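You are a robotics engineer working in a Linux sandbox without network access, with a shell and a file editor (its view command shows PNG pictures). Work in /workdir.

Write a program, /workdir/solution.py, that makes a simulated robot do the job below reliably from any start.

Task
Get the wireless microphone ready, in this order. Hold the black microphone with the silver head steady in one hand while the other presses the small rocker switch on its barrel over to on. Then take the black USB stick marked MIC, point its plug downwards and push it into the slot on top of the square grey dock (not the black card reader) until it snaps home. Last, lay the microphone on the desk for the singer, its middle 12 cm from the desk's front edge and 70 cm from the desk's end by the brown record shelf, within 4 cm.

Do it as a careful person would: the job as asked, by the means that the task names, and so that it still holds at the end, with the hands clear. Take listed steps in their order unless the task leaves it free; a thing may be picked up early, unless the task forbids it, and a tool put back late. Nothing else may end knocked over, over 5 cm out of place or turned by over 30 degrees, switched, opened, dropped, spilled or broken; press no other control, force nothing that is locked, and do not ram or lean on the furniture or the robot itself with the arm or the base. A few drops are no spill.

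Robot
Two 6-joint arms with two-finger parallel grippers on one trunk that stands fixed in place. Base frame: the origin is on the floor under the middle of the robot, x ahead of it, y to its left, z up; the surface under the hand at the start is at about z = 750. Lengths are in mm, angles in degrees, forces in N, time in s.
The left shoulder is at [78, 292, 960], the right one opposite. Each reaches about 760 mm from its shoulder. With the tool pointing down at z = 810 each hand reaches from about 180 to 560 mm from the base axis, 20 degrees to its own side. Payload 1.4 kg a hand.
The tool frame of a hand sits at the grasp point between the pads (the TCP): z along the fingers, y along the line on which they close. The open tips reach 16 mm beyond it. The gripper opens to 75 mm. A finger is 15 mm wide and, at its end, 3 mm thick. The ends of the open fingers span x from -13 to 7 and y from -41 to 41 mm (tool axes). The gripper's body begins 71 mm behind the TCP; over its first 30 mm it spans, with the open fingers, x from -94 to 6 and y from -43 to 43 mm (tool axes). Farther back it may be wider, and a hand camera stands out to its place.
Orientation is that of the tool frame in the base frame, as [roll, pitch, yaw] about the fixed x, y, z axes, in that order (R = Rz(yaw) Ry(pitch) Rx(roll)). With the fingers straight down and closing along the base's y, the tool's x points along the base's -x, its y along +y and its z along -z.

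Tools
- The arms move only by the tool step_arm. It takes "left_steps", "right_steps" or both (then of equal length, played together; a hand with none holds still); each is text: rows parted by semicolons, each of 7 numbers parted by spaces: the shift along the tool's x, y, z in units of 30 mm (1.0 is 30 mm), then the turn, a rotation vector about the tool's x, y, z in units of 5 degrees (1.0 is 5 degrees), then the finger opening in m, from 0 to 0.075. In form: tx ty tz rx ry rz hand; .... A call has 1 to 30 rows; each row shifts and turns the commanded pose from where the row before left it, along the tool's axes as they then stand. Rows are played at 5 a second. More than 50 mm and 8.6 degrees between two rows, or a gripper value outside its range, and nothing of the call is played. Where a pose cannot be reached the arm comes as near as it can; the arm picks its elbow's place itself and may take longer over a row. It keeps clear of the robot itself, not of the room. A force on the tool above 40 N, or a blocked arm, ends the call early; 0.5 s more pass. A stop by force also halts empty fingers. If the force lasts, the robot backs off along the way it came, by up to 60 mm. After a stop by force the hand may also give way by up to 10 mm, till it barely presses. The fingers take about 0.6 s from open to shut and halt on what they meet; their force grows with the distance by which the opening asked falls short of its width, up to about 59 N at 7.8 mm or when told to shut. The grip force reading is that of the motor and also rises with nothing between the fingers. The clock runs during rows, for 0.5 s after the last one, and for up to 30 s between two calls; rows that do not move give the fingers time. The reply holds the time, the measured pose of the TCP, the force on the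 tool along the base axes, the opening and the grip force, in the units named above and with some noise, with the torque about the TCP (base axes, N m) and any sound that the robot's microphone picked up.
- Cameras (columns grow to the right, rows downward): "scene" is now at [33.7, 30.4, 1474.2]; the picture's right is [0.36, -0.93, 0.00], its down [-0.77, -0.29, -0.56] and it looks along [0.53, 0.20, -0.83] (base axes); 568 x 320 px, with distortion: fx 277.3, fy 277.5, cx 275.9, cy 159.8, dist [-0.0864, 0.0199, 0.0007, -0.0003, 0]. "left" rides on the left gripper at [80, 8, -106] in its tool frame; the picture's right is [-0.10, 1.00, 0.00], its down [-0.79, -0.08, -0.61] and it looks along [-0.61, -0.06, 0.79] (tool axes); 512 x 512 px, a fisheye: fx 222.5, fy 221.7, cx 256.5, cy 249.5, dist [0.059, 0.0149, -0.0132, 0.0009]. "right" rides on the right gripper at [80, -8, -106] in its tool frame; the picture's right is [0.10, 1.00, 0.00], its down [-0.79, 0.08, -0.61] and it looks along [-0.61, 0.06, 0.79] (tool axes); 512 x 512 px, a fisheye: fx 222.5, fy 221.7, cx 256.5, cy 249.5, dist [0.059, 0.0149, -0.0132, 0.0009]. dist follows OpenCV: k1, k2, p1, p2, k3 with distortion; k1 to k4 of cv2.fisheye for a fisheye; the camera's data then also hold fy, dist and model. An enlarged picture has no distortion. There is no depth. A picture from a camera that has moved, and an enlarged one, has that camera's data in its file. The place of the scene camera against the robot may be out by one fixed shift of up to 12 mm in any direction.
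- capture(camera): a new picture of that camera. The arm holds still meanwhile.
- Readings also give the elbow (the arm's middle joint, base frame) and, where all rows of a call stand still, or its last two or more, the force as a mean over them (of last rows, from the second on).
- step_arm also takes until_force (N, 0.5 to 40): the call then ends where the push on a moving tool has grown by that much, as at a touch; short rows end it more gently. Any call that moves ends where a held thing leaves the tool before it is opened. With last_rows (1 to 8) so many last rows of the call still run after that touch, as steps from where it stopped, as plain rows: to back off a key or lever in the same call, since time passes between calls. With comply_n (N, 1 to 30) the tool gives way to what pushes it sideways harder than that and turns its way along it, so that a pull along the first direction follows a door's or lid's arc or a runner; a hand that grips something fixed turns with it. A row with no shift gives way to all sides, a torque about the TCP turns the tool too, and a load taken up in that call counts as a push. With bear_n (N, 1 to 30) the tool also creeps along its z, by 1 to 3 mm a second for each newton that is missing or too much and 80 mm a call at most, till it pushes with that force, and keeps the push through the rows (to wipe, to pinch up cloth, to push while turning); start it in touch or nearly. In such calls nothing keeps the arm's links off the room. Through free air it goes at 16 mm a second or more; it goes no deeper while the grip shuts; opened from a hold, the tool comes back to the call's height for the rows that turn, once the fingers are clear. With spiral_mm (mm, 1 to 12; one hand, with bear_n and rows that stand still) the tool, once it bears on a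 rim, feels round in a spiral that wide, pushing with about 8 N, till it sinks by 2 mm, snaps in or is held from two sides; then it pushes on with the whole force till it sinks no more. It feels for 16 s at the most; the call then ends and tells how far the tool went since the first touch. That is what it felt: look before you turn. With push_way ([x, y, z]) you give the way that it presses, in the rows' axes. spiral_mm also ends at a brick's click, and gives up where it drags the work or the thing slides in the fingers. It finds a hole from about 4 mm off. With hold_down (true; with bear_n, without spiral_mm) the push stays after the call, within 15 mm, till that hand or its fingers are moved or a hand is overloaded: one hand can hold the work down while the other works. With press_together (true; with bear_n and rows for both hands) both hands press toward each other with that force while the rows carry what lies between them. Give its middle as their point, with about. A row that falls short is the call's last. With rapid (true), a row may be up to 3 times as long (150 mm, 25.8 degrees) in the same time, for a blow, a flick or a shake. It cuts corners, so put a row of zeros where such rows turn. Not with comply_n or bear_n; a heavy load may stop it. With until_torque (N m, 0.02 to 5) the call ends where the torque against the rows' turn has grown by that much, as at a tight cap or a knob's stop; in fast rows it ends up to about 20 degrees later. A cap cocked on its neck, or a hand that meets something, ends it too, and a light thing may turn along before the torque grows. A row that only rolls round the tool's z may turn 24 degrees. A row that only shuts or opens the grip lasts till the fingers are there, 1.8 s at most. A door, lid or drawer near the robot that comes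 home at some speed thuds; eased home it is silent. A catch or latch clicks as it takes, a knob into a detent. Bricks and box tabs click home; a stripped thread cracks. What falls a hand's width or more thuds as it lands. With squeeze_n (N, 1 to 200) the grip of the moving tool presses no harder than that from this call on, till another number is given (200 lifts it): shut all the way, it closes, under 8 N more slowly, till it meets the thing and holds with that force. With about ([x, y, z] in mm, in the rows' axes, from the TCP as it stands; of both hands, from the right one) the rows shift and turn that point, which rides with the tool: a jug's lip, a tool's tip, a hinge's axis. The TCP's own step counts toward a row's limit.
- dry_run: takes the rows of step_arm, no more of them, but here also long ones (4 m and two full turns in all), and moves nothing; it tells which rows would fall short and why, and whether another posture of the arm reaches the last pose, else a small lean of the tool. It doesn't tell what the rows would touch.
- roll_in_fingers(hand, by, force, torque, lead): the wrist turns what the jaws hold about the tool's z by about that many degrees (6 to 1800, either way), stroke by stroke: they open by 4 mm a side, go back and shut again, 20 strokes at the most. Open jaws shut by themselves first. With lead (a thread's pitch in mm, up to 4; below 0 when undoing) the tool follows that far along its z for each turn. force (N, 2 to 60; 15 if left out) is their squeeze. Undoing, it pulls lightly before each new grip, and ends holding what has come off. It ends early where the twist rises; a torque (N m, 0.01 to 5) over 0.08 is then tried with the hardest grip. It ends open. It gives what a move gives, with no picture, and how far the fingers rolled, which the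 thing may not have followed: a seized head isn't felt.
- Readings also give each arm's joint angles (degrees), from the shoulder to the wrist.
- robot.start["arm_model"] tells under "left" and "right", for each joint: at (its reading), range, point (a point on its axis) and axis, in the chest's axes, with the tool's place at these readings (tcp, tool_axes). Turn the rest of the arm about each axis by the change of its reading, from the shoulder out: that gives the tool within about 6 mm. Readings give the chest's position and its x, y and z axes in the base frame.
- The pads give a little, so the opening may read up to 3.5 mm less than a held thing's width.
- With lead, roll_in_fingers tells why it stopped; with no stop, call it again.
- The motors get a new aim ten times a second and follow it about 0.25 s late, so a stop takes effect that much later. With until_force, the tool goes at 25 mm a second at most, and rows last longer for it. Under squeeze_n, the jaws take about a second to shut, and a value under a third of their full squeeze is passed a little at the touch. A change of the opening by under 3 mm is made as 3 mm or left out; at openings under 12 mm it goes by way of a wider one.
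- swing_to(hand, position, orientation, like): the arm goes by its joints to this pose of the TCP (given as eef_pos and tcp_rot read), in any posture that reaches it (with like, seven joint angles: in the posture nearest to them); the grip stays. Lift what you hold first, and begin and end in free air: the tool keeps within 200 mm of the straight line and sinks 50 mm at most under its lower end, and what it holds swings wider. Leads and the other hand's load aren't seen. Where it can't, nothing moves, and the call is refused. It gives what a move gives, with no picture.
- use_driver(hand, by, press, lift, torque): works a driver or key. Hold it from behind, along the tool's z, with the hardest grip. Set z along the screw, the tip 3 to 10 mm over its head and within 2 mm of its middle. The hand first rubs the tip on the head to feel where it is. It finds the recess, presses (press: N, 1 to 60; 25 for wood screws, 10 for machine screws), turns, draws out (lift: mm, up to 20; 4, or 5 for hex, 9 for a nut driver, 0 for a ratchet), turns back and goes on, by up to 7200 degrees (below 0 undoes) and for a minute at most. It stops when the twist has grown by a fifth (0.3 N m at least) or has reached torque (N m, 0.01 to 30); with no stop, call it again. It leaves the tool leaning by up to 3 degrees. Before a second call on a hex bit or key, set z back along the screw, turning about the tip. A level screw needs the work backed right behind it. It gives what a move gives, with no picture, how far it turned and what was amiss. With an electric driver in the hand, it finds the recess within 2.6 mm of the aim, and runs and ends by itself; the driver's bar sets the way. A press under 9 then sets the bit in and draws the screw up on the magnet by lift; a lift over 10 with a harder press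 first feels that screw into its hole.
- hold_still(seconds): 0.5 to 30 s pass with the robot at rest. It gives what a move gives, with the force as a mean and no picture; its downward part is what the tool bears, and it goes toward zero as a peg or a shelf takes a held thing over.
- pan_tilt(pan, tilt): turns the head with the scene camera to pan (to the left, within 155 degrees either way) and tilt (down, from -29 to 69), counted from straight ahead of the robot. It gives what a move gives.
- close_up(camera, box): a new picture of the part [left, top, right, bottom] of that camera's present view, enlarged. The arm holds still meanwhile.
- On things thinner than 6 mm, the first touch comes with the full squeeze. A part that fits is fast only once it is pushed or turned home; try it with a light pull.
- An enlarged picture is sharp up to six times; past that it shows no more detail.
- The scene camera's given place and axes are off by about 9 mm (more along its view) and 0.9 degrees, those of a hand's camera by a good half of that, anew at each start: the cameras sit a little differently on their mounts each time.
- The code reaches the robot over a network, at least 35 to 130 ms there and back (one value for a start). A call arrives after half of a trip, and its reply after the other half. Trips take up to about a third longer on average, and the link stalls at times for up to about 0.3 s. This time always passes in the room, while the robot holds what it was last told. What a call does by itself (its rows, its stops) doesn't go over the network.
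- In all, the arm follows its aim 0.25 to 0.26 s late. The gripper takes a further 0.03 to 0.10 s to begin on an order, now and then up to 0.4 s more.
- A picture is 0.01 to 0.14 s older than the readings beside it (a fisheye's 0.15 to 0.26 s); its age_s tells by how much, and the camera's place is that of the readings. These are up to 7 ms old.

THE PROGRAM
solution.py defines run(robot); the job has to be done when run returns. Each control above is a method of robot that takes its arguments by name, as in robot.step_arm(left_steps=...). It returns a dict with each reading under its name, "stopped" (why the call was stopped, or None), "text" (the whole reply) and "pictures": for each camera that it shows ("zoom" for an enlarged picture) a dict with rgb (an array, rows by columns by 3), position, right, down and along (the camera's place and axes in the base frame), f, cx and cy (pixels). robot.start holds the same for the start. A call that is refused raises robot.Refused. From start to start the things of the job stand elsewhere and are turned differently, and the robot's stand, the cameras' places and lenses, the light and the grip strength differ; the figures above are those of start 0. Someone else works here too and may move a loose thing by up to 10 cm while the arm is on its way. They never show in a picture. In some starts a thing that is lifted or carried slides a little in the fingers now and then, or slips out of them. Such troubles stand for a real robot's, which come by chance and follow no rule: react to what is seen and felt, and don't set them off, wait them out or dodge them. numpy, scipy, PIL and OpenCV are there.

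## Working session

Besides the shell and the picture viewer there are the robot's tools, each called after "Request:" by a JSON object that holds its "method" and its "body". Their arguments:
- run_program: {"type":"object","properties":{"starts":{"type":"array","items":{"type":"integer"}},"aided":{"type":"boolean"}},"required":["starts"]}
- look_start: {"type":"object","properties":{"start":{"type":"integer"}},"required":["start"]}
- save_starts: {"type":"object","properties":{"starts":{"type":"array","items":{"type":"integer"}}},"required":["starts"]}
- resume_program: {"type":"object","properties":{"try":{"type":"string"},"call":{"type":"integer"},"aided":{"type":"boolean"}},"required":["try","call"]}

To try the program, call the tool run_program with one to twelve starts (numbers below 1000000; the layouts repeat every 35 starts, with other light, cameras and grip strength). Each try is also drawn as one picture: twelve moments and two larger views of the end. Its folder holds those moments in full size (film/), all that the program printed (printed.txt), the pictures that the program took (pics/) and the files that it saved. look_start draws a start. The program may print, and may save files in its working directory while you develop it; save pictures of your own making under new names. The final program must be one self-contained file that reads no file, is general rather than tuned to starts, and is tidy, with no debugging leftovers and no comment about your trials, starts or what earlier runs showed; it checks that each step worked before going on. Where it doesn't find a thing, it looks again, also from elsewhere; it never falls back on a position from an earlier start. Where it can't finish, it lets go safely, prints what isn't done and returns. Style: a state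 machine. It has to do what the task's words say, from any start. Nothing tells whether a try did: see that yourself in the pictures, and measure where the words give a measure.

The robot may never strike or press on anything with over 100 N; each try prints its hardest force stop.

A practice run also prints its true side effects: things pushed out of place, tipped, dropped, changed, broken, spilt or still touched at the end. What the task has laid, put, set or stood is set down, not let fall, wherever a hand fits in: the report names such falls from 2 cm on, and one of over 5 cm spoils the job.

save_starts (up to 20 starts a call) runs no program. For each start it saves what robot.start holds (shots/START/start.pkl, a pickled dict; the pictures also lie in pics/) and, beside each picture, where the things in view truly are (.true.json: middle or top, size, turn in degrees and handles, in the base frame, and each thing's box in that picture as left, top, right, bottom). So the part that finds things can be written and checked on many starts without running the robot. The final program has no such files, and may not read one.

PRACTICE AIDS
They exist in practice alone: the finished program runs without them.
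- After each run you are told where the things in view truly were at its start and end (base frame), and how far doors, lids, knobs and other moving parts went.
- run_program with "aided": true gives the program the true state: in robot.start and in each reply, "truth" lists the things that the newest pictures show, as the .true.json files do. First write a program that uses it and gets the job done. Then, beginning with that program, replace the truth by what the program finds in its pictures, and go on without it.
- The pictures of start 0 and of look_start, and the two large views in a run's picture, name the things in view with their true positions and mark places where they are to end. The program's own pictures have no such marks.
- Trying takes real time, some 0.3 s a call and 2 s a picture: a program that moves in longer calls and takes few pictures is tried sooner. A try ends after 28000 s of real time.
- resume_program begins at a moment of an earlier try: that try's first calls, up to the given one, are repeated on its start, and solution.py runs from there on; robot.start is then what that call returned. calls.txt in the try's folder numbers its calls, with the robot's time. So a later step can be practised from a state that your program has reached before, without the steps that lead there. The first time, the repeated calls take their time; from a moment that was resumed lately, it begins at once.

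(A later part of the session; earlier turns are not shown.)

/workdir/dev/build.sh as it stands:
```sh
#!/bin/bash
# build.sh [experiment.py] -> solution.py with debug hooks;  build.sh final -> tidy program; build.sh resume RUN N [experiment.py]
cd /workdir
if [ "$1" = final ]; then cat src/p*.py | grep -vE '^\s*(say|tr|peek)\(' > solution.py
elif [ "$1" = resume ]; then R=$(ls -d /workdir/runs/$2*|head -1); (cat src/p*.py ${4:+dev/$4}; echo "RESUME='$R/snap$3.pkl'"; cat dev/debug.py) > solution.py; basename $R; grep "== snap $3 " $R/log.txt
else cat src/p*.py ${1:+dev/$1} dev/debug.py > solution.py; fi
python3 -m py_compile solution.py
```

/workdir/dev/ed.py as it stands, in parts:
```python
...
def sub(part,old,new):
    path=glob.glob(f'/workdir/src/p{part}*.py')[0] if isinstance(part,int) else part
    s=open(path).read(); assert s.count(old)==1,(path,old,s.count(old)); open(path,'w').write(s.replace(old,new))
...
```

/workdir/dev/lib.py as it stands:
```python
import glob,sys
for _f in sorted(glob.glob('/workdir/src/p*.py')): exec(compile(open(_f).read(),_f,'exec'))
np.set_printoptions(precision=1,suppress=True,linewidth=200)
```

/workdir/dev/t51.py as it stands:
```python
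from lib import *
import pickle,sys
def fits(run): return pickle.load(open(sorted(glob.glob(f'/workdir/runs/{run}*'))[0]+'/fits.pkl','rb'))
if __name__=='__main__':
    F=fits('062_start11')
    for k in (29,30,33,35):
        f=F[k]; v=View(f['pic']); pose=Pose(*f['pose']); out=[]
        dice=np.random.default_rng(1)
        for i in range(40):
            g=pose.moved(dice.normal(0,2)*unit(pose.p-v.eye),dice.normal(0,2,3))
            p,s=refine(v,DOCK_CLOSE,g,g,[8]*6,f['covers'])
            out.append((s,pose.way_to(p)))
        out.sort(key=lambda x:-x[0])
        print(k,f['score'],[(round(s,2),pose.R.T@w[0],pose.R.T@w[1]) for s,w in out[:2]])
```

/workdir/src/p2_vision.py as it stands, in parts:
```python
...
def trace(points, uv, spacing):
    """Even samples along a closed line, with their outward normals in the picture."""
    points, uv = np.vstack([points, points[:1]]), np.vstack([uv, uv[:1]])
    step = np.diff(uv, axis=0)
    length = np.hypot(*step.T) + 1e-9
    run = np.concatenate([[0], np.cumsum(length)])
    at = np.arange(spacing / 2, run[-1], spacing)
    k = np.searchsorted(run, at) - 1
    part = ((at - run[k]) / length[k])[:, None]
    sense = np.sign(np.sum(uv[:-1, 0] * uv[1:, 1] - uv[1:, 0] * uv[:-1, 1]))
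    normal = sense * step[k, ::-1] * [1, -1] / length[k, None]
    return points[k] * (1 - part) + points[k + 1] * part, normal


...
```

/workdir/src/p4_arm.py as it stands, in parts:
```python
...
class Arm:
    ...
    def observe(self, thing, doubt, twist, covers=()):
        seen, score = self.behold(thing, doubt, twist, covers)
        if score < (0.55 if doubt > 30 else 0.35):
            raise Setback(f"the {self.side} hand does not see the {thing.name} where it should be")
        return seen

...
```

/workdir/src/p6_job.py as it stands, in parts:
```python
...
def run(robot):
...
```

```bash
cd /workdir; cat src/p5*.py; cat dev/t68.py
```

```text
# ---------------------------------------------------------------- choosing poses

SINGERS_PLACE = np.array([700.0, 120.0, 0.0])  # from the desk's corner by the shelf
SHADE = 280  # how far ahead the robot's own shadow lies on the desk
PARKED = {side: leaning(-UP, -AHEAD, 0, np.zeros(3), np.array(place))
          for side, place in (("left", (250, 470, 1030)), ("right", (230, -500, 1030)))}


def optimise(merit, low, high, draws=250):
    """The values between low and high with the best merit, by random draws that close in; and that merit."""
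    dice = np.random.default_rng(0)
    low, high = np.array(low, float), np.array(high, float)
    best, top = None, -np.inf
    for width, count in ((None, draws), (0.25, 150), (0.1, 150), (0.04, 150)):
        for _ in range(count):
            values = np.clip(dice.normal(best, width * (high - low)), low, high) if width else dice.uniform(low, high)
            value = merit(*values)
            if value > top:
                best, top = values, value
    return best, top


def backdrop(lens, points, desk, obstacles):
    """How far the lines of sight past these points keep from all that is not bare, lit desk."""
    sight = unit(points - lens)
    behind = points + sight * ((DESK - points[:, 2]) / np.minimum(sight[:, 2], -0.3))[:, None]
    lines = np.linspace(points, behind, 5)[1:].reshape(-1, 3)
    return min(Balls(lines, np.zeros(len(lines))).gap(obstacles), desk.margin(behind).min(), behind[:, 0].min() - SHADE,
               300 * (-sight[:, 2].max() - 0.45))


def plan_gauging(side, swing, desk, obstacles):
    """Where a hand's camera has the bare desk behind the open fingers."""
    fingers = np.array([(0, y, z) for y in (-40, 40) for z in (16, -10)])

    def tool(x, y):
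        place = np.array([x, y, DESK + 70])
        return leaning(-UP, heading(bearing(SHOULDERS[side] - place) + swing), 0, TIP, place)

    def merit(x, y):
        pose = tool(x, y)
        return min(3 * room_for(side, 66, obstacles, pose), backdrop(pose @ LENS, pose @ fingers, desk, obstacles))

    return tool(*optimise(merit, (280, -300), (560, 300))[0])


def mic_grip(lean, along):
    """The tool across the barrel and leant toward its tail, with the tips below the axis."""
    return leaning(-UP, -AHEAD, lean, TIP, np.array([along + lean / 3, 0, -14.0]))


def lifted(mic):
    """Just off the desk; the head is held higher, as it sags."""
    return mic.moved(40 * UP, -8 * np.cross(UP, mic.R[:, 0]))


def plan_rest(thing, obstacles):
    """A place near a thing's own with room to lay it down."""
    places = [thing.place.moved((x, y, 0)) for x in range(-30, 31, 10) for y in range(-30, 31, 10)]
    return max(places, key=lambda place: min(thing.body.at(place).gap(obstacles), 25) - thing.place.gap_to(place)[0] / 4)


def plan_laying(mic, grip, place, desk, obstacles):
    """How the microphone is best turned at a place."""

    def laid(yaw):
        return mic.moved((place - mic.p) * [1, 1, 0], yaw * UP)

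    def merit(yaw):
        body = MIC_BODY.at(laid(yaw))
        room = min(room_for("left", 60, obstacles, laid(yaw) @ grip.inv()), body.gap(obstacles), desk.margin(body.centres).min())
        return min(room, 20) - abs(yaw) / 20

    return laid(max(range(-60, 91, 5), key=merit))


def plan_press(mic, hold, desk, obstacles):
    """Where the left hand offers the microphone, and the right hand's pose on the end of its switch."""
    left, right = hand_body(32).at(hold.inv()), hand_body(3)

    def poses(x, y, yaw, roll, twist, tilt, lean):
        offered = lifted(mic.moved((x, y, 0), yaw * UP) @ Pose(R=turn((roll - roll_of(mic)) * AHEAD)))
        return offered, offered @ Pose(PRESS_POINT, turn(tilt * LEFT)) @ leaning(-UP, heading(twist - 90), lean, FINGER_END, np.zeros(3))

    def merit(*values):
        offered, tool = poses(*values)
        reach = min(slack("left", offered @ hold.inv()), slack("right", tool, tool.moved(60 * UP)))
        if reach < 0:
            return reach - 100
        body = MIC_BODY.at(offered)
        way = body + MIC_BODY.at(mic.line_to(offered, np.hypot(*values[:2]) / 1.9 + 1, 90)[0])
        room = min(reach, left.at(offered).gap(right.at(tool)), right.at(tool).gap(obstacles), left.at(offered).height(),
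                   way.gap(obstacles) + 15 - min(5, MIC_BODY.at(mic).gap(obstacles)), desk.margin(body.centres).min())
        behind = body.at(Pose(40 * unit(offered.p - tool @ LENS))).gap(obstacles)
        return min(room, 16) + min(behind, 15) / 5 - np.sum(np.abs(values) / (80, 80, 20, 10, 10, 8, 3))

    return poses(*optimise(merit, (-200, -200, -35, -20, -30, 0, -8), (80, 80, 35, 25, 30, 45, 30), 800)[0])


SEATED = Pose(15 * UP, np.column_stack([-UP, -AHEAD, LEFT]))  # the stick in the dock
PLUG = 27 * AHEAD
PAD = np.array([-3.0, 0.0, 11.5])
STAND_OFF = 45  # from where the right hand closes in on the offered stick
STEEP = 55  # the least lean at which a hand that points along the stick can take it off the desk


def tail_grip(side, lean):
    """The tool on the stick's tail, pointing to the plug and leant toward the side that a roll would turn up."""
    return Pose(R=turn(-side * AHEAD)) @ leaning(AHEAD, UP, lean, PAD, np.array([-13.0, 0, 0]))


def desk_grip(roll, camera, lean, along):
    """The tool across the stick as it lies, with its camera toward the plug (+1) or the tail (-1)."""
    low = 9.5 if roll % 180 else 4.5
    grip = leaning(-UP, camera * AHEAD, lean, TIP, np.array([along, 0, -low]))
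    return Pose(R=turn(-roll * AHEAD)) @ grip.moved(max(0.0, -low - (grip @ HEEL)[2]) * UP)


def room_for(side, opening, obstacles, tool, lift=70):
    """The least of the joints' slack and the hand's clearances, at a pose and above it."""
    reach = slack(side, tool, tool.moved(lift * UP))
    if reach < 0:
        return reach - 100
    hand = hand_body(opening).at(tool)
    return min(reach, hand.gap(obstacles), hand.height() + 12)


CORNERS = [np.array([x, y, 0.0]) for x in (-1, 1) for y in (-1, 1)]
HALF = np.array([1, 0.5, 0])  # of the tilt across the slot, where room is short


def entering(corner, share, plug):
    """The stick with its plug at a place on the dock, tipped by a share of the tilt that makes a corner of the plug lead."""
    R = turn(np.cross(UP, corner) * 14 * share) @ SEATED.R
    return Pose(plug - R @ PLUG, R)


def corner_room(dock, corner, grip, obstacles):
    """The room for the right hand while this corner leads; its camera has to look down on the dock."""
    tool = entering(corner, 1, 0 * UP) @ grip
    return min(room_for("right", 20, obstacles, dock @ tool, 15), ((tool @ LENS)[2] - 25) / 2)


def plan_corners(dock, hold, obstacles):
    """The corners that can lead, best first: the arm drags the plug more surely away from its shoulder."""
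    outward = heading(bearing(dock.p - SHOULDERS["right"]))
    rooms = [(corner_room(dock, corner, hold.inv(), obstacles), corner) for corner in CORNERS]
    if max(room for room, _ in rooms) < 5:
        rooms += [(corner_room(dock, corner * HALF, hold.inv(), obstacles), corner * HALF) for corner in CORNERS]
    rooms.sort(key=lambda item: -min(item[0], 8) - 2 * outward @ dock.R @ item[1])
    return [corner for room, corner in rooms if room >= min(5, rooms[0][0])]


def plan_insertion(dock, obstacles, up):
    """For each side of the stick, the right hand's best lean toward it, best first. The side that is up is taken
    straight off the desk."""
    plans = []
    for side in (0, 90, 180, -90):
        for lean in (STEEP,) if side == up else range(20, 56, 5):
            grip = tail_grip(side, lean)
            tipped = max(corner_room(dock, corner, grip, obstacles) for corner in CORNERS)
            room = min(room_for("right", 20, obstacles, dock @ SEATED @ grip, 60), tipped + 2)
            plans.append((min(room, 20) - abs(lean - 30) / 4, side, lean))
    return sorted(plans, reverse=True)


def plan_handover(left_grip, right_grip, desk, obstacles):
    """Where the left hand offers the stick to the right one."""
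    left, right = hand_body(20).at(left_grip), hand_body(54).at(right_grip)
    hands = left + right + right.at(Pose(-STAND_OFF * right_grip.R[:, 2])) + STICK_BODY
    tips = np.array([(0, y, z) for y in (-30, 30) for z in (16, -STAND_OFF)])

    def offered(x, y, height, yaw, pitch, roll):
        return flat((x, y, DESK + height), yaw) @ Pose(R=turn(pitch * LEFT) @ turn(roll * AHEAD))

    def merit(*values):
        stick = offered(*values)
        tool = stick @ right_grip
        reach = min(slack("left", stick @ left_grip), slack("right", tool, tool.moved(-STAND_OFF * tool.R[:, 2])))
        if reach < 0:
            return reach - 100
        body = hands.at(stick)
        room = min(reach, body.gap(obstacles) - 10, body.height() - 5, desk.margin(stick.p) / 3)
        sight = backdrop(stick @ left_grip @ LENS, tool @ tips, desk, obstacles)
        return min(room, 10) + min(room, 20) / 3 + min(sight, 25) / 3 - values[2] / 20

    return offered(*optimise(merit, (300, -150, 25, -30, 0, -60), (500, 100, 110, 130, 75, 60), 1500)[0])


def plan_waiting(hold, desk, obstacles):
    """Where the right hand holds the stick low over the desk, well to the right of what the head has to see."""

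    def tool(x, y, lean):
        plug = np.array([x, y, DESK + 45])
        return leaning(-UP, heading(bearing(SHOULDERS["right"] - plug)), lean, hold @ PLUG, plug)

    def merit(x, y, lean):
        pose = tool(x, y, lean)
        room = min(room_for("right", 20, obstacles, pose), STICK_BODY.at(pose @ hold).gap(obstacles) - 15, desk.margin(pose.p) - 50)
        return min(room, 12) - max(y + 280, 0) / 15 - x / 100

    return tool(*optimise(merit, (290, -400, 0), (460, -100, 35))[0])


def plan_putting_down(near, hold, desk, obstacles):
    """The right hand, leant as far as the desk lets it, with the plug or its fingers on the desk."""

    def tool(x, y, yaw):
        pose = leaning(-UP, heading(yaw), -38, HEEL, np.array([x, y, DESK]))
        return pose.moved(max(0.0, DESK - 4 - (pose @ hold @ PLUG)[2]) * UP)

    def merit(*values):
        pose = tool(*values)
        stick = pose @ hold
        room = min(room_for("right", 40, obstacles, pose), STICK_BODY.at(stick).gap(obstacles) - 20, desk.margin(stick.p) - 50)
        return min(room, 10) - near.gap_to(stick)[0] / 40

    return tool(*optimise(merit, (260, -350, -90), (520, 50, 150), 500)[0])


def plan_move(stick, side, grip, wanted, desk, obstacles):
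    """Where one hand should lay the stick for a wanted (side, grip) to take it; and the room that this leaves."""

    def laid(x, y, yaw):
        return stick_lying((x, y), yaw, round(roll_of(stick) / 90) * 90)

    def merit(*values):
        pose = laid(*values)
        room = min(room_for(side, 40, obstacles, pose @ grip), room_for(wanted[0], 40, obstacles, pose @ wanted[1]),
                   STICK_BODY.at(pose).gap(obstacles) - 20, desk.margin(pose.p) - 50)
        return min(room, 18) - np.dot(stick.gap_to(pose), (1 / 40, 1 / 30))

    values, top = optimise(merit, (*(stick.p[:2] - 200), -180), (*(stick.p[:2] + 200), 180), 800)
    return top, laid(*values)
from t51 import *
import os,multiprocessing as mp
cv2.setNumThreads(1)
S=dict(mic=MIC,stick=STICK,dock=DOCK)
def one(R):
    out=[]; dice=np.random.default_rng(len(R)+int(R.split('start')[1])); done=set()
    for f in pickle.load(open(R+'/fits.pkl','rb')):
        if f['radius']!=50 or f['name'] in done: continue
        done.add(f['name']); v=View(f['pic']); p,s0=locate(v,S[f['name']],Pose(*f['guess']),f['spread'],50,f['covers']); out.append((f['name'],0,s0,0,0))
        for i in range(4):
            d=dice.uniform(35,100); g=Pose(*f['guess']).moved(d*heading(dice.uniform(0,360)),dice.choice([0,1])*dice.uniform(-30,30)*UP)
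            q,s=locate(v,S[f['name']],g,f['spread'],50,f['covers']); e=p.gap_to(q)
            out.append((f['name'],d,s,*e))
    return out
Rs=[R for R in sorted(glob.glob('/workdir/runs/06[67]_*')) if os.path.exists(R+'/fits.pkl')]
res=[x for o in mp.Pool(2).map(one,Rs) for x in o]
for n in S:
    print(n,'true',sorted(round(s,2) for m,d,s,e,a in res if m==n and d==0)[:4])
    print(' right',sorted(round(s,2) for m,d,s,e,a in res if m==n and d and e<12 and a<8))
    print(' wrong',[f'{s:.2f}/{e:.0f}/{a:.0f}' for s,e,a in sorted((s,e,a) for m,d,s,e,a in res if m==n and d and not(e<12 and a<8) and s>0.55)])
```

```bash
cd /workdir; cat src/p6*.py
```

```text
# ---------------------------------------------------------------- the job

HEAD_POSES = (3, 54), (-10, 50), (14, 58)
PRESS_AIMS = (0, 0), (-1.5, -2), (2, 0), (-1, 3)  # along and across the switch
PRESSING_GAP = 3  # if the lower fingertip misses the end of the switch, the other one lands on it
LEAST_LIKENESS, SURE_LIKENESS = 0.7, 0.82
MOST_SETBACKS = 12


class Job:
    """The state machine: each state is a method that does its step, checks it and names the next state."""

    def __init__(self, robot):
        self.link = Link(robot)
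        self.left, self.right = Arm(self.link, "left"), Arm(self.link, "right")
        self.mic = Thing("microphone", MIC, MIC_BODY)
        self.stick = Thing("MIC stick", STICK, STICK_BODY)
        self.dock = Thing("dock", DOCK, DOCK_BODY)
        self.desk = self.right_grip = self.press = self.corner = None
        self.clutter = Balls()
        self.switched = self.waiting = self.plugged = self.laid = False
        self.setbacks = self.blind_looks = self.presses = self.levelings = self.entries = self.layings = 0
        self.laying_bias = np.zeros(3)

    # ---- helpers

    def obstacles(self, *but):
        """All that is in the way, but for these things and arms and what the arms hold."""
        but += tuple(arm.thing for arm in but if isinstance(arm, Arm))
        parts = [part for part in (self.mic, self.stick, self.dock, self.left, self.right) if part not in but]
        return sum((part.balls() for part in parts), self.clutter + CHEST)

    def park(self, arm):
        if arm.reading.gap_to(PARKED[arm.side])[0] > 20:
            arm.travel(PARKED[arm.side].moved(arm.shift, arm.turn), self.obstacles(arm))

    def retreat(self, arm):
        """Takes an empty hand out of whatever it was doing."""
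        arm.lead[:] = 0
        if arm.pose.p[2] < DESK + 200:
            with suppress(Setback):
                if arm.opening > 3:
                    arm.fingers(max(arm.asked_opening, min(arm.opening + 25, 75)))
                arm.move(arm.pose.moved(-30 * arm.pose.R[:, 2] + 35 * UP), within=20, tries=2)
        arm.forget_bearings()
        with suppress(Setback):
            self.park(arm)

    def find(self, thing, finder, whole, places, margin):
        best = LEAST_LIKENESS
        for place in places:
            pose, score = finder(View(self.link.enlarge("scene", whole, place[None], margin)), place)
            say("find", thing.name, place, round(score, 2), pose and (pose.p, round(bearing(pose.R[:, 0])), round(roll_of(pose))))
            if score > best:
                thing.place, best = pose, score
            if best > SURE_LIKENESS:
                break
        if best == LEAST_LIKENESS:
            self.blind_looks += 1
            raise Setback(f"the {thing.name} is not in sight")

    def pick(self, arm, thing, grip, opening, widths, height=30):
        goal = thing.pose @ grip
        arm.asked_opening = opening
        arm.travel(goal.moved((height + 45) * UP), self.obstacles(arm))
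        arm.sight(thing, 50, 4)
        arm.move(goal.moved(height * UP), tries=2)
        arm.sight(thing, 12, 1)
        arm.move(goal.moved(18 * UP), step=10, tries=2)
        arm.touch_down(goal)
        say("touched", arm.shift, arm.turn, arm.pose @ TIP - goal @ TIP)
        arm.fingers(0)
        if not widths[0] < arm.opening < widths[1]:
            raise Setback(f"the {arm.side} hand has missed the {thing.name}")
        arm.take(thing)

    def set_down(self, arm, place, opening):
        """The desk takes the weight before the fingers open, and they open a little at first: round things roll."""
        goal = place @ arm.grip.inv()
        arm.move(goal.moved(10 * UP), step=6, tries=2)
        arm.move(goal, step=3, within=3, tries=2)
        resting = arm.joints(goal)
        arm.send([tool_at(arm.side, resting + share * (arm.lead + arm.burden(resting))) for share in np.linspace(1, 0, 5)])
        arm.way[:] = arm.lead[:] = 0
        arm.thing.place = place
        arm.release(arm.opening + 4)
        arm.fingers(opening)
        arm.move(arm.pose.moved(70 * UP), within=15)

    def put_back(self, arm):
        place = plan_rest(arm.thing, self.obstacles(arm))
        raised = (lifted(place) if arm.thing is self.mic else place).moved(12 * UP)
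        arm.move(arm.pose.moved(12 * UP), step=6, tries=1)
        arm.travel(raised @ arm.grip.inv(), self.obstacles(arm))
        self.set_down(arm, place, 60 if arm.thing is self.mic else 40)
        self.park(arm)

    def put_stick_down(self):
        """From the grip on its tail: the plug meets the desk first, and the stick pivots flat."""
        right, stick = self.right, self.stick
        tool = plan_putting_down(stick.place, right.hold, self.desk, self.obstacles(right))
        right.travel(tool.moved(35 * UP), self.obstacles(right))
        right.grip = right.hold
        self.set_down(right, tool @ right.hold, 40)
        right.forget_bearings()
        self.park(right)

    def see_switch(self, doubt, twist, span):
        """The right hand takes its bearings from the held microphone, which can pivot in the pads, and from its switch.
        Tells by how much the switch looks more on than off."""
        left, right, mic = self.left, self.right, self.mic
        seen = right.observe(mic, doubt, twist, right.covers())
        left.hold = Pose(PAD, turn(mic.pose.way_to(seen)[1] @ left.pose.R * LEFT)) @ Pose(-PAD) @ left.hold
        right.adopt(seen, mic.pose)
        view = right.look((mic.pose @ (SWITCH - 8 * UP))[None], 30)
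        view.boost(mic.pose @ SWITCH)
        (off, off_fit), (on, on_fit) = (find_switch(view, mic.pose, state, right.covers(), span) for state in (SWITCH_OFF, SWITCH_ON))
        if max(on_fit, off_fit) > (0.66 if span else 0.55):
            seen = on if on_fit > off_fit else off
            left.hold = left.hold @ Pose(R=turn(roll_of(mic.pose.inv() @ seen) * AHEAD))
            right.shift += mic.pose @ SWITCH - seen @ SWITCH
        return on_fit - off_fit

    def over_switch(self, height):
        aside = PRESS_AIMS[self.presses % len(PRESS_AIMS)]
        return self.press.moved(self.mic.pose @ (PRESS_POINT + (*aside, height)) - self.press @ FINGER_END)

    def plug_in_dock(self):
        return self.dock.pose.inv() @ (self.stick.pose @ PLUG)

    def bear_down(self, steps):
        """Leads the stick through poses on the dock, each with a push into it; a more upright one, if the dock lies aslant."""
        right = self.right
        push = right.push(right.hold @ PLUG, -unit(self.dock.pose.R[:, 2] + UP))
        right.follow([right.joints(self.dock.pose @ stick @ right.hold.inv()) for stick, _ in steps], [force * push for _, force in steps])
        say("plug", self.plug_in_dock(), SEATED.way_to(self.dock.pose.inv() @ self.stick.pose)[1], right.shift)

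    def see_plug(self):
        """Where the plug is against the slot."""
        self.right.sight(self.dock, 8, 1)
        say("seen", self.plug_in_dock())
        return self.plug_in_dock()

    # ---- states

    def clear_hands(self):
        for arm in (self.right, self.left):
            if arm.pose.p[2] < DESK + 200:
                arm.move(arm.pose.moved((-30, 0, 70)), within=20)
            self.park(arm)
        return self.survey

    def survey(self):
        pan, tilt = HEAD_POSES[self.blind_looks % len(HEAD_POSES)]
        self.link.call("pan_tilt", pan=pan, tilt=tilt)
        self.link.call("hold_still", seconds=0.6)
        whole = View(self.link.call("capture", camera="scene")["pictures"]["scene"])
        desk = Desk(whole, self.desk and self.desk.corner)
        if not self.right.thing:
            self.find(self.mic, find_mic, whole, desk.spots(180, 34, 3, self.mic.place), 100)
        if not self.plugged:
            self.find(self.dock, find_dock, whole, desk.spots(70, 70, 7, self.dock.place, grey=True), 70)
        if self.right.thing:
            return self.aim_stick
        if not self.plugged:
            self.find(self.stick, find_stick, whole, desk.spots(50, 18, 8, self.stick.place), 40)
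        self.desk, self.clutter = desk, desk.clutter(self.mic.balls() + self.dock.balls() + self.stick.balls())
        say("goal", desk.corner @ SINGERS_PLACE)
        if self.plugged:
            return self.check_place
        if not self.switched:
            return self.gauge_cameras
        return self.level_dock if self.dock.pose.R[2, 2] < 0.97 and self.levelings < 2 else self.take_stick

    def gauge_cameras(self):
        for arm in (self.right, self.left):
            if arm.lens_shift is None:
                errors, arm.asked_opening = [], 66
                for swing in (0, 35, -35):
                    arm.travel(plan_gauging(arm.side, swing, self.desk, self.obstacles(arm)), self.obstacles(arm))
                    errors.append(arm.camera_error())
                    if errors[-1][0] > 0.85:
                        break
                _, arm.lens_shift = max(errors, key=lambda error: error[0])
                self.park(arm)
        return self.take_mic

    def take_mic(self):
        left, mic, obstacles = self.left, self.mic, self.obstacles(self.mic, self.left)
        along, best_lean, widths = (-15, 15, (29, 39)) if self.plugged else (-65, 45, (29, 32.5))  # the barrel tapers
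        grips = [(room_for("left", 60, obstacles, mic.pose @ mic_grip(lean, along)), lean) for lean in (45, 30, 15, 0)]
        room, lean = max(grips, key=lambda item: min(item[0], 10) - abs(item[1] - best_lean) / 30)
        say("mic grips", grips)
        if room < 0:
            raise Setback("the left hand does not reach the microphone")
        self.pick(left, mic, mic_grip(lean, along), 60, widths, 65)
        left.move(lifted(mic.place) @ left.grip.inv(), step=6, tries=3)
        return self.lay_mic if self.plugged else self.offer_mic

    def offer_mic(self):
        left, right = self.left, self.right
        offered, self.press = plan_press(self.mic.place, left.hold, self.desk, self.obstacles(left, right))
        left.move(offered @ left.hold.inv(), step=12, tries=3)
        left.relax()
        right.asked_opening = PRESSING_GAP
        right.travel(self.press.moved(60 * UP), self.obstacles(right))
        right.sight(self.mic, 70, 5)
        self.switched = self.see_switch(25, 3, 120) > 0.2
        return self.return_mic if self.switched else self.press_switch

    def press_switch(self):
        left, right = self.left, self.right
        for doubt, height, span in ((20, 25, 24), (10, 9, 0)):
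            right.move(self.over_switch(height), step=6, tries=3)
            self.see_switch(doubt, doubt / 8, span)
        right.trim(FINGER_END, self.over_switch(6) @ FINGER_END, 1.2, tries=4)
        say("tip", self.mic.pose.inv() @ (right.pose @ FINGER_END) - PRESS_POINT)
        self.link.sounds = ""
        right.follow([right.joints(self.over_switch(height)) for height in (4, 2, 0, -1)])
        holding, touching = joints_for("left", left.aim), joints_for("right", right.aim)

        def squeeze(*pushes):
            """Both hands share the push. It goes into the switch and toward its end, which both help to tip it."""
            forces = [self.mic.pose.R @ (along, 0, -into) for into, along in pushes]
            self.link.play({right: [tool_at("right", touching + right.push(FINGER_END, force)) for force in forces],
                            left: [tool_at("left", holding - left.push(left.hold @ PRESS_POINT, force)) for force in forces]})

        for push in (0.7, 0.2), (1.2, 0.7), (1.6, 1.3), (2.0, 1.9), (2.5, 2.4):
            squeeze(push, push)
            if "click" in self.link.sounds:
                break
        tr(self, f"pressed {push}", "right")
        squeeze(np.divide(push, 2), (0, 0))
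        right.move(self.over_switch(40), step=8, tries=2)
        self.switched = self.see_switch(25, 7, 24) > (0 if "click" in self.link.sounds else 0.2)
        self.presses += 1
        if not self.switched and self.presses % len(PRESS_AIMS) == 0:
            raise Setback("the switch has not gone over")
        return self.return_mic if self.switched else self.press_switch

    def return_mic(self):
        left, right = self.left, self.right
        right.move(right.pose.moved(50 * UP), within=15)
        right.forget_bearings()
        self.park(right)
        self.put_back(left)
        return self.survey

    def level_dock(self):
        """A dock that lies aslant on something would rock under the plug: two fingers hook its high side and draw it off."""
        right, dock = self.right, self.dock
        downhill = unit(dock.pose.R[:, 2] * [1, 1, 0])

        def hook(behind, height):
            return leaning(-UP, downhill, 48, TIP, dock.pose.p * [1, 1, 0] - behind * downhill + (DESK + height) * UP)

        self.levelings += 1
        right.asked_opening = 26
        if room_for("right", 26, self.obstacles(right, dock), hook(68, 38)) < 0:
            return self.take_stick
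        right.travel(hook(35, 125), self.obstacles(right))
        right.sight(dock, 50, 5)
        right.move(hook(55, 75), tries=2)
        right.sight(dock, 12, 1.5)
        right.move(hook(68, 38), step=6, tries=2)
        right.move(hook(18, 33), step=3, tries=1)
        self.retreat(right)
        return self.survey

    def take_stick(self):
        stick, obstacles = self.stick, self.obstacles(self.stick, self.left, self.right)
        up = round(roll_of(stick.pose) / 90) * 90
        up = 180 if up == -180 else up
        widths = (4, 12) if up % 180 else (14, 22)
        _, side, lean = plan_insertion(self.dock.pose, obstacles, up)[0]
        self.right_grip = tail_grip(side, lean)
        taker, grip = (self.right, desk_grip(up, 1, STEEP - 90, -5)) if side == up else (self.left, desk_grip(up, -1, 5, 4))
        say("insertion", _, side, lean, "room", room_for(taker.side, 40, obstacles, stick.pose @ grip))
        if room_for(taker.side, 40, obstacles, stick.pose @ grip) > 8:
            self.pick(taker, stick, grip, 40, widths)
            taker.move(taker.pose.moved(30 * UP), step=10, within=8)
            return self.aim_stick if taker is self.right else self.hand_over
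        moves = []
        for arm in (self.left, self.right):
            for camera in (-1, 1):
                room, hold = max(((room_for(arm.side, 40, obstacles, stick.pose @ hold) - lean / 9, hold) for lean in (0, 15, 30)
                                  for hold in [desk_grip(up, camera, lean, -6)]), key=lambda item: item[0])
                if room > 0:
                    merit, pose = plan_move(stick.pose, arm.side, hold, (taker.side, grip), self.desk, obstacles)
                    moves.append((min(room, merit), arm, hold, pose))
        if not moves:
            raise Setback("neither hand reaches the MIC stick")
        _, arm, hold, pose = max(moves, key=lambda move: move[0])
        say("move stick", _, arm.side, stick.pose.way_to(pose))
        self.pick(arm, stick, hold, 40, widths)
        arm.move(arm.pose.moved(15 * UP), step=8, within=6)
        arm.travel(pose.moved(15 * UP) @ arm.grip.inv(), self.obstacles(arm))
        self.set_down(arm, pose, 40)
        self.park(arm)
        return self.survey

    def hand_over(self):
        """The left hand offers the stick, and the right one closes in on its tail."""
        left, right, stick = self.left, self.right, self.stick
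        left.forget_bearings()
        left.gauge_hold(8)
        for _ in range(3):
            planned = left.hold
            offered = plan_handover(planned.inv(), self.right_grip, self.desk, self.obstacles(left, right))
            left.travel(offered @ planned.inv(), self.obstacles(left))
            left.relax()
            left.gauge_hold(6)
            if planned.gap_to(left.hold)[1] < 8:
                break
        else:
            raise Setback("the MIC stick keeps turning in the left hand")
        right.asked_opening = 54
        goal = stick.pose @ self.right_grip
        right.travel(goal.moved(-STAND_OFF * goal.R[:, 2]), self.obstacles(right))
        for doubt, back in ((31, 25), (14, 6), (9, 0)):
            if not left.guide(right, doubt) and doubt > 30:
                raise Setback("the hands do not see each other")
            right.move(goal.moved(-back * goal.R[:, 2]), step=8, within=2.5, tries=3)
        right.fingers(0)
        if right.opening < 4:
            raise Setback("the right hand has missed the MIC stick")
        right.take(stick)
        left.release(40)
        left.move(left.pose.moved(-60 * left.pose.R[:, 2]), within=15)
        self.park(left)
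        return self.aim_stick

    def aim_stick(self):
        right, dock = self.right, self.dock
        right.travel(plan_gauging("right", 0, self.desk, self.obstacles(right)), self.obstacles(right))
        right.gauge_hold(10)
        right.travel(dock.pose @ SEATED.moved(67 * UP) @ right.hold.inv(), self.obstacles(right))
        right.sight(dock, 50, 5)
        right.move(dock.pose @ SEATED.moved(37 * UP) @ right.hold.inv(), step=8, tries=2)
        right.sight(dock, 12, 1.5)
        right.gauge_hold(6)
        return self.enter_slot

    def enter_slot(self):
        """A corner of the tilted plug is drawn over the dock till it drops into the slot."""
        right, dock = self.right, self.dock
        corners = plan_corners(right.reading @ right.pose.inv() @ dock.pose, right.hold, self.obstacles(right, dock))
        corner = self.corner = corners[self.entries // 2 % len(corners)]
        say("corners", *corners)
        self.entries += 1
        way = np.sign(corner)
        start = way * (-4, -3, 0)
        right.move(dock.pose @ entering(corner, 1, start + 9 * UP) @ right.hold.inv(), step=5, within=3, tries=2)
        right.gauge_hold(3)
        if np.linalg.norm((self.see_plug() - start)[:2]) > 2:
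            right.move(dock.pose @ entering(corner, 1, start + 7 * UP) @ right.hold.inv(), step=3, tries=1)
            self.see_plug()
        self.bear_down([(entering(corner, 1, start + height * UP), force) for height, force in ((5, 0), (3, 0), (2, 0.1), (1, 0.5), (0, 0.8))])
        top, last = -9, 99
        for drag in range(7):
            plug = self.see_plug()
            sinking, last = 2.6 < plug[2] < last - 0.7, plug[2]
            top = max(top, 2.3 if sinking else plug[2])
            if plug[2] < max(top - 1.9, -1.5) and np.all(np.abs(plug[:2]) < (2.8, 1.8)):
                return self.straighten
            if drag == 6 or (plug * way).max() > 4.5:
                return self.withdraw_plug
            pull = (way * min(2 + 2 * drag, 9) + np.clip(-plug, -6, 6) * (1, 1, 0)) * (0.2 if sinking else 1)
            self.bear_down([(entering(corner, 1, plug + share * pull - 2.5 * UP), 1 + 0.1 * drag) for share in (0.4, 0.7, 0.85, 1)])

    def withdraw_plug(self):
        right = self.right
        right.move(right.pose.moved(-(12 - self.plug_in_dock()[2]) * self.stick.pose.R[:, 0]), step=3, tries=3)
        if self.entries % 6 == 0:
            raise Setback("the plug does not go into the slot")
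        right.sight(self.dock, 15, 2)
        if self.entries % 2:
            return self.enter_slot
        right.move(right.pose.moved(30 * UP), within=10)
        return self.aim_stick

    def straighten(self):
        """The corner is kept against the slot's walls while the stick comes upright and sinks."""
        place = self.plug_in_dock()
        for shares in np.linspace(11 / 12, 0, 12).reshape(3, 4):
            place[2] = self.plug_in_dock()[2] - 1
            self.bear_down([(entering(self.corner, share, place + 3 * share * np.sign(self.corner)), 1.3) for share in shares])
        self.bear_down([(entering(self.corner, 0, self.plug_in_dock()), force) for force in (2, 2.5, 3)])
        self.right.sight(self.dock, 12, 2)
        say("upright", self.plug_in_dock())
        return self.push_home if self.plug_in_dock()[2] < -2 else self.withdraw_plug

    def push_home(self):
        """Each push rises and falls within one call, so that the soft arm is never left straining."""
        self.link.sounds = ""
        upright = entering(self.corner, 0, self.plug_in_dock())
        for peak in (11, 14, 17, 20, 24, 28, 32):
            self.bear_down([(upright, 2 + share * (peak - 2)) for share in (0.25, 0.5, 0.7, 0.85, 1, 1, 0.7, 0.4, 0.15, 0)])
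            if "snap" in self.link.sounds or peak == 14 and self.see_plug()[2] > -6:
                break
        self.bear_down([(entering(self.corner, 0, self.plug_in_dock()), force) for force in (1, 0.5)])
        return self.leave_stick if "snap" in self.link.sounds else self.withdraw_plug

    def leave_stick(self):
        right = self.right
        right.relax()
        self.plugged, self.stick.place = True, self.dock.pose @ SEATED
        right.release(36)
        right.move(right.pose.moved(-25 * right.pose.R[:, 2] + 45 * UP), step=8, within=15)
        right.forget_bearings()
        self.park(right)
        return self.survey

    def check_place(self):
        miss = (self.desk.corner @ SINGERS_PLACE - self.mic.pose.p) * [1, 1, 0]
        say("miss", miss)
        self.laid = self.layings > 0 and np.linalg.norm(miss) < 10 + 5 * self.layings
        if self.laid or self.layings > 4:
            return None
        if self.layings and np.linalg.norm(miss) < 40:
            self.laying_bias += 0.7 * miss
        return self.take_mic

    def lay_mic(self):
        left, obstacles = self.left, self.obstacles(self.left)
        place = plan_laying(self.mic.place, left.grip, self.desk.corner @ SINGERS_PLACE + self.laying_bias, self.desk, obstacles)
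        left.travel(lifted(place) @ left.grip.inv(), obstacles)
        self.set_down(left, place, 60)
        self.layings += 1
        self.park(left)
        return self.survey

    def recover(self):
        """Frees the hands and looks again. A stick in the right hand first waits low over the desk; the next time it
        is put down, to be taken anew."""
        left, right = self.left, self.right
        for arm in (right, left):
            if arm.thing and arm.opening < 3:
                arm.release(0)
            if not arm.thing:
                self.retreat(arm)
        if left.thing:
            self.put_back(left)
        if right.thing:
            self.waiting = not self.waiting and self.setbacks <= MOST_SETBACKS
            with suppress(Setback):
                right.move(right.pose.moved(30 * UP), within=20, tries=2)
            if self.waiting:
                right.travel(plan_waiting(right.hold, self.desk, self.obstacles(right)), self.obstacles(right))
                right.forget_bearings()
            else:
                self.put_stick_down()
        return self.survey

    def give_up(self):
        """What the hands still hold is put back, or else set down where it is."""
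        with suppress(Setback):
            self.recover()
        for arm in (self.right, self.left):
            if arm.thing:
                with suppress(Setback):
                    arm.move(arm.pose.moved(-(arm.thing.balls().height() + 2) * UP), step=5, tries=2)
                with suppress(Setback):
                    arm.release(arm.opening + 4)
            self.retreat(arm)
        return None


def run(robot):
    job = Job(robot)
    state = job.clear_hands
    while state:
        try:
            state = state()
        except Setback as setback:
            print(f"{state.__name__}: {setback}")
            job.setbacks += 1
            state = job.recover if job.setbacks <= MOST_SETBACKS else job.give_up
    for done, step in ((job.switched, "switch the microphone on"), (job.plugged, "plug the MIC stick into the dock"),
                       (job.laid, "lay the microphone at the singer's place")):
        print("done:" if done else "NOT done:", step)
```

```bash
kill -- -$(cat /tmp/bash_jobs.1000/bd5fe3b0e971/pid); cd /workdir/dev; dmesg 2>/dev/null | tail -3; cat > /tmp/ed1.py <<'E'
from ed import *
sub('p2','''    at = np.arange(spacing / 2, run[-1], spacing)
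''','''    at = np.arange(spacing / 2, run[-1], max(spacing, run[-1] / 1500))
''')
E
cat ed.py; PYTHONPATH=. python3 /tmp/ed1.py; cat t51.py | head -30
```

```text
import glob
def sub(part,old,new):
    path=glob.glob(f'/workdir/src/p{part}*.py')[0] if isinstance(part,int) else part
    s=open(path).read(); assert s.count(old)==1,(path,old,s.count(old)); open(path,'w').write(s.replace(old,new))
def between(part,first,last,new):
    path=glob.glob(f'/workdir/src/p{part}*.py')[0] if isinstance(part,int) else part
    s=open(path).read(); a=s.index(first); b=s.index(last,a+1) if last else len(s); open(path,'w').write(s[:a]+new+s[b:])
from lib import *
import pickle,sys
def fits(run): return pickle.load(open(sorted(glob.glob(f'/workdir/runs/{run}*'))[0]+'/fits.pkl','rb'))
if __name__=='__main__':
    F=fits('062_start11')
    for k in (29,30,33,35):
        f=F[k]; v=View(f['pic']); pose=Pose(*f['pose']); out=[]
        dice=np.random.default_rng(1)
        for i in range(40):
            g=pose.moved(dice.normal(0,2)*unit(pose.p-v.eye),dice.normal(0,2,3))
            p,s=refine(v,DOCK_CLOSE,g,g,[8]*6,f['covers'])
            out.append((s,pose.way_to(p)))
        out.sort(key=lambda x:-x[0])
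        print(k,f['score'],[(round(s,2),pose.R.T@w[0],pose.R.T@w[1]) for s,w in out[:2]])Traceback (most recent call last):
  File "/tmp/ed1.py", line 2, in <module>
    sub('p2','''    at = np.arange(spacing / 2, run[-1], spacing)
    ~~~^^^^^^^^^^^^^^^^^^^^^^^^^^^^^^^^^^^^^^^^^^^^^^^^^^^^^^^^^^
    ''','''    at = np.arange(spacing / 2, run[-1], max(spacing, run[-1] / 1500))
    ^^^^^^^^^^^^^^^^^^^^^^^^^^^^^^^^^^^^^^^^^^^^^^^^^^^^^^^^^^^^^^^^^^^^^^^^^^^^^
    ''')
    ^^^^
  File "/workdir/dev/ed.py", line 4, in sub
    s=open(path).read(); assert s.count(old)==1,(path,old,s.count(old)); open(path,'w').write(s.replace(old,new))
      ~~~~^^^^^^
FileNotFoundError: [Errno 2] No such file or directory: 'p2'
```

```bash
cd /workdir/dev; sed -i "s/sub('p2'/sub(2/" /tmp/ed1.py; PYTHONPATH=. python3 /tmp/ed1.py; export OMP_NUM_THREADS=1 OPENBLAS_NUM_THREADS=1; sed -i "s/runs\/06\[67\]_/runs\/066_/; s/range(4)/range(3)/" t68.py; sed -i 's/^def one(R):/import resource; resource.setrlimit(resource.RLIMIT_AS,(2500<<20,2500<<20))\ndef one(R):/' t68.py; time timeout 560 python3 t68.py
```

```text
mic true [0.97, 0.97, 0.98, 0.98]
 right [0.97, 0.98, 0.98, 0.98]
 wrong ['0.62/50/3']
stick true [0.9, 0.9, 0.91, 0.93]
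 right [0.88, 0.89, 0.9, 0.9, 0.91, 0.91, 0.93, 0.94, 0.94, 0.94, 0.94, 0.94, 0.96]
 wrong []
dock true [0.86, 0.92, 0.93, 0.95]
 right [0.91, 0.92, 0.93, 0.95, 0.95, 0.97, 0.97]
 wrong ['0.72/10/11']
real	1m17.479s
user	2m11.535s
sys	0m2.577s
```

```bash
cd /workdir/dev; cat > /tmp/ed1.py <<'E'
from ed import *
sub(4,'(0.55 if doubt > 30 else 0.35)','(0.66 if doubt > 30 else 0.35)')
E
PYTHONPATH=. python3 /tmp/ed1.py; cat debug.py; cat few.py; cat brief.sh; ./build.sh few.py
```

```text
# ================================================================ debug hooks (dev only)
import pickle, time
np.set_printoptions(precision=1, suppress=True, linewidth=200)
FITS, SHEET = [], []
def _name(shape): return {id(S.solids[0]):n for S,n in ((MIC,'mic'),(STICK,'stick'),(STICK_CLOSE,'stick'),(DOCK,'dock'),(SWITCH_OFF,'off'),(SWITCH_ON,'on'))}.get(id(shape.solids[0]),'other')
def _pic(v): return dict(rgb=v.rgb,position=v.eye,right=v.axes[0],down=v.axes[1],along=v.axes[2],f=v.focal[0],cx=v.centre[0],cy=v.centre[1])
def note(view,shape,pose,score,guess=None,covers=(),spread=None,radius=None):
    im=(255*(view.rgb[:,:,::-1]/255.)**0.7).astype(np.uint8)
    for u in view.project(pose@shape.edges(view,pose,4.0,covers)[0]):
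        if view.shows(u): im[int(round(u[1])),int(round(u[0]))]=(0,0,255)
    cv2.putText(im,f'{len(FITS)} {_name(shape)} {score:.2f} t{LINK[0].readings["t"]:.0f}',(4,20),0,0.7,(255,255,0),2)
    cv2.imwrite(f'fit{len(FITS):02d}.png',im)
    g=guess or pose
    FITS.append(dict(name=_name(shape),pic=_pic(view),pose=(pose.p,pose.R),guess=(g.p,g.R),covers=list(covers),spread=spread,radius=radius,score=score,t=LINK[0].readings['t'],readings={k:v for k,v in LINK[0].readings.items() if k not in('pictures','truth','arm_model')}))
    if guess is not None: LOG.write(f'   fit {len(FITS)-1} {_name(shape)} {score:.2f} {guess.way_to(pose)[0]} {guess.way_to(pose)[1]}\n')
LOG=open('log.txt','w',buffering=1); LINK=[None]
_locate,_find_switch=locate,find_switch
def locate(view,shape,guess,spread,radius,covers=(),**k):
    pose,score=_locate(view,shape,guess,spread,radius,covers,**k)
    if view.rgb.shape[0]==512: note(view,shape,pose,score,guess,covers,spread,radius)
    return pose,score
def find_switch(view,mic,state,covers,span):
    r=_find_switch(view,mic,state,covers,span); note(view,state,*r,mic); return r
_call=Link.call
def _logged(self,control,**a):
    LINK[0]=self; r=_call(self,control,**a); self.count=getattr(self,'count',0)+1
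    if 'truth' in r: self.truth={**getattr(self,'truth',{}),**{t['name']:t for t in r['truth']}}
    seen=self.__dict__.setdefault('seen',{})
    for t in r.get('truth',()):
        if t['name'] in('wireless microphone','microphone receiver','usb dock') and np.linalg.norm(np.array(t['centre'])-seen.get(t['name'],0))>(4 if t['name']=='usb dock' else 8):
            seen[t['name']]=np.array(t['centre']); LOG.write(f"   T {t['name'].split()[-1]} {[int(x) for x in t['centre']]} yaw {t['yaw']} tilt {t.get('tilt')}\n")
    if 'left_eef_pos' in r and control!='hold_still':
        std=('eef_pos','tcp_rot','ft_force','moment','_opening','finger_force','joint angles','elbow','chest','head pan','joints allow','mean force')
        extra=[l for l in r['text'].split('\n') if not any(k in l[:30] for k in std) and not l.startswith('t:')]
        h='left' if 'left_steps' in a else 'right'; o={k:v for k,v in a.items() if 'steps' not in k}
        LOG.write(f"{self.count} {r['t']:.1f} {h[0]} n{a.get(h+'_steps','').count(';')+1} {o or ''} {r[h+'_eef_pos']} {r[h+'_tcp_rot']} F{r[h+'_ft_force']} o{r[h+'_opening']}/{r[h+'_finger_force']} {extra or ''}\n")
    return r
Link.call=_logged
def tr(job,tag,cam='left'):
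    link=job.link
    if 'truth' not in link.robot.start: return
    link.call('capture',camera=cam); t=link.truth; m,s=t['wireless microphone'],t.get('microphone switch'); a=s['axis']; p=job.mic.pose
    say(tag,'true',m['centre'],'tilt',m['tilt'],'roll',round(np.degrees(np.arcsin(a[2]/np.linalg.norm(a)))),'yaw',round(bearing(a))-90,'sw',s['centre'],s['now'],'| believed',p.p,'pitch',round(np.degrees(np.arcsin(p.R[2,0]))),'roll',round(roll_of(p)),'yaw',round(bearing(p.R[:,0])),'sw',p@SWITCH)
peek=note
def say(*a): LOG.write('# '+' '.join(str(x) for x in a)+'\n')
_G=globals(); SNAPS=[0]
class _P(pickle.Pickler):
    def persistent_id(self,o):
        if o is self.robot: return 'robot'
        if isinstance(o,(type,Shape,Balls)):
            for k,v in _G.items():
                if v is o and k[0]!='_' and k not in('Rotation',): return k
class _U(pickle.Unpickler):
    def persistent_load(self,k): return self.robot if k=='robot' else _G[k]
def _wrap(name):
    f=getattr(Job,name)
    def g(self):
        if not (RESUME and SNAPS[0]==0):
            with open(f'snap{SNAPS[0]}.pkl','wb') as fh: p=_P(fh); p.robot=self.link.robot; p.dump((self,name))
        LOG.write(f'== snap {SNAPS[0]} {name} call {getattr(self.link,"count",0)} t {self.link.readings["t"]}\n'); SNAPS[0]+=1
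        try: return f(self)
        except Setback as e: LOG.write(f'!! {name}: {e}\n'); raise
    g.__name__=name; setattr(Job,name,g)
RESUME=globals().get('RESUME')
if 'Job' in _G:
    _names=[n for n in Job.__dict__ if n[0]!='_']
    for _n in _names[_names.index('clear_hands'):]:
        if Job.__dict__[_n].__code__.co_argcount==1: _wrap(_n)
    if RESUME:
        def _init(self,robot):
            with open(RESUME,'rb') as fh: u=_U(fh); u.robot=robot; job,name=u.load()
            self.__dict__.update(job.__dict__); self.link.readings=robot.start if 'left_eef_pos' in robot.start else self.link.readings; LINK[0]=self.link
            self.clear_hands=lambda: (self.__dict__.pop('clear_hands'),getattr(self,globals().get('GOTO') or name))[1]
        Job.__init__=_init
_run=run
def run(robot):
    try: _run(robot)
    finally: pickle.dump(FITS,open('fits.pkl','wb'))
MOST_SETBACKS=5
#!/bin/bash
# brief.sh RUN: states with their weakest fits, setbacks and key notes
cd /workdir; for R in $(ls -d runs/$1*); do echo "--- $R"; python3 - $R <<'PY'
import sys,re
out=[];cur=None
for l in open(sys.argv[1]+'/log.txt'):
    l=re.sub(r'\s+',' ',l.strip()).replace('[ ','[').replace(' ]',']')
    if l.startswith('=='):
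        w=l.split(); out.append(f'\n{w[2]}:{w[3]}@{w[5]}')
    elif l.startswith('fit'):
        w=l.split(); out.append(f' {w[1]}{w[2][:2]}{w[3][1:]}')
    elif l.startswith('!!'): out.append(' '+l[:150])
    elif l.startswith(('# insertion','# move','# miss','# upright','# pressed')): out.append(' <'+l[2:75]+'>')
    elif l.startswith('# find'): out.append(' f'+l.split(']')[1].split()[0])
print(''.join(out).replace('\n',' | '))
PY
done
```

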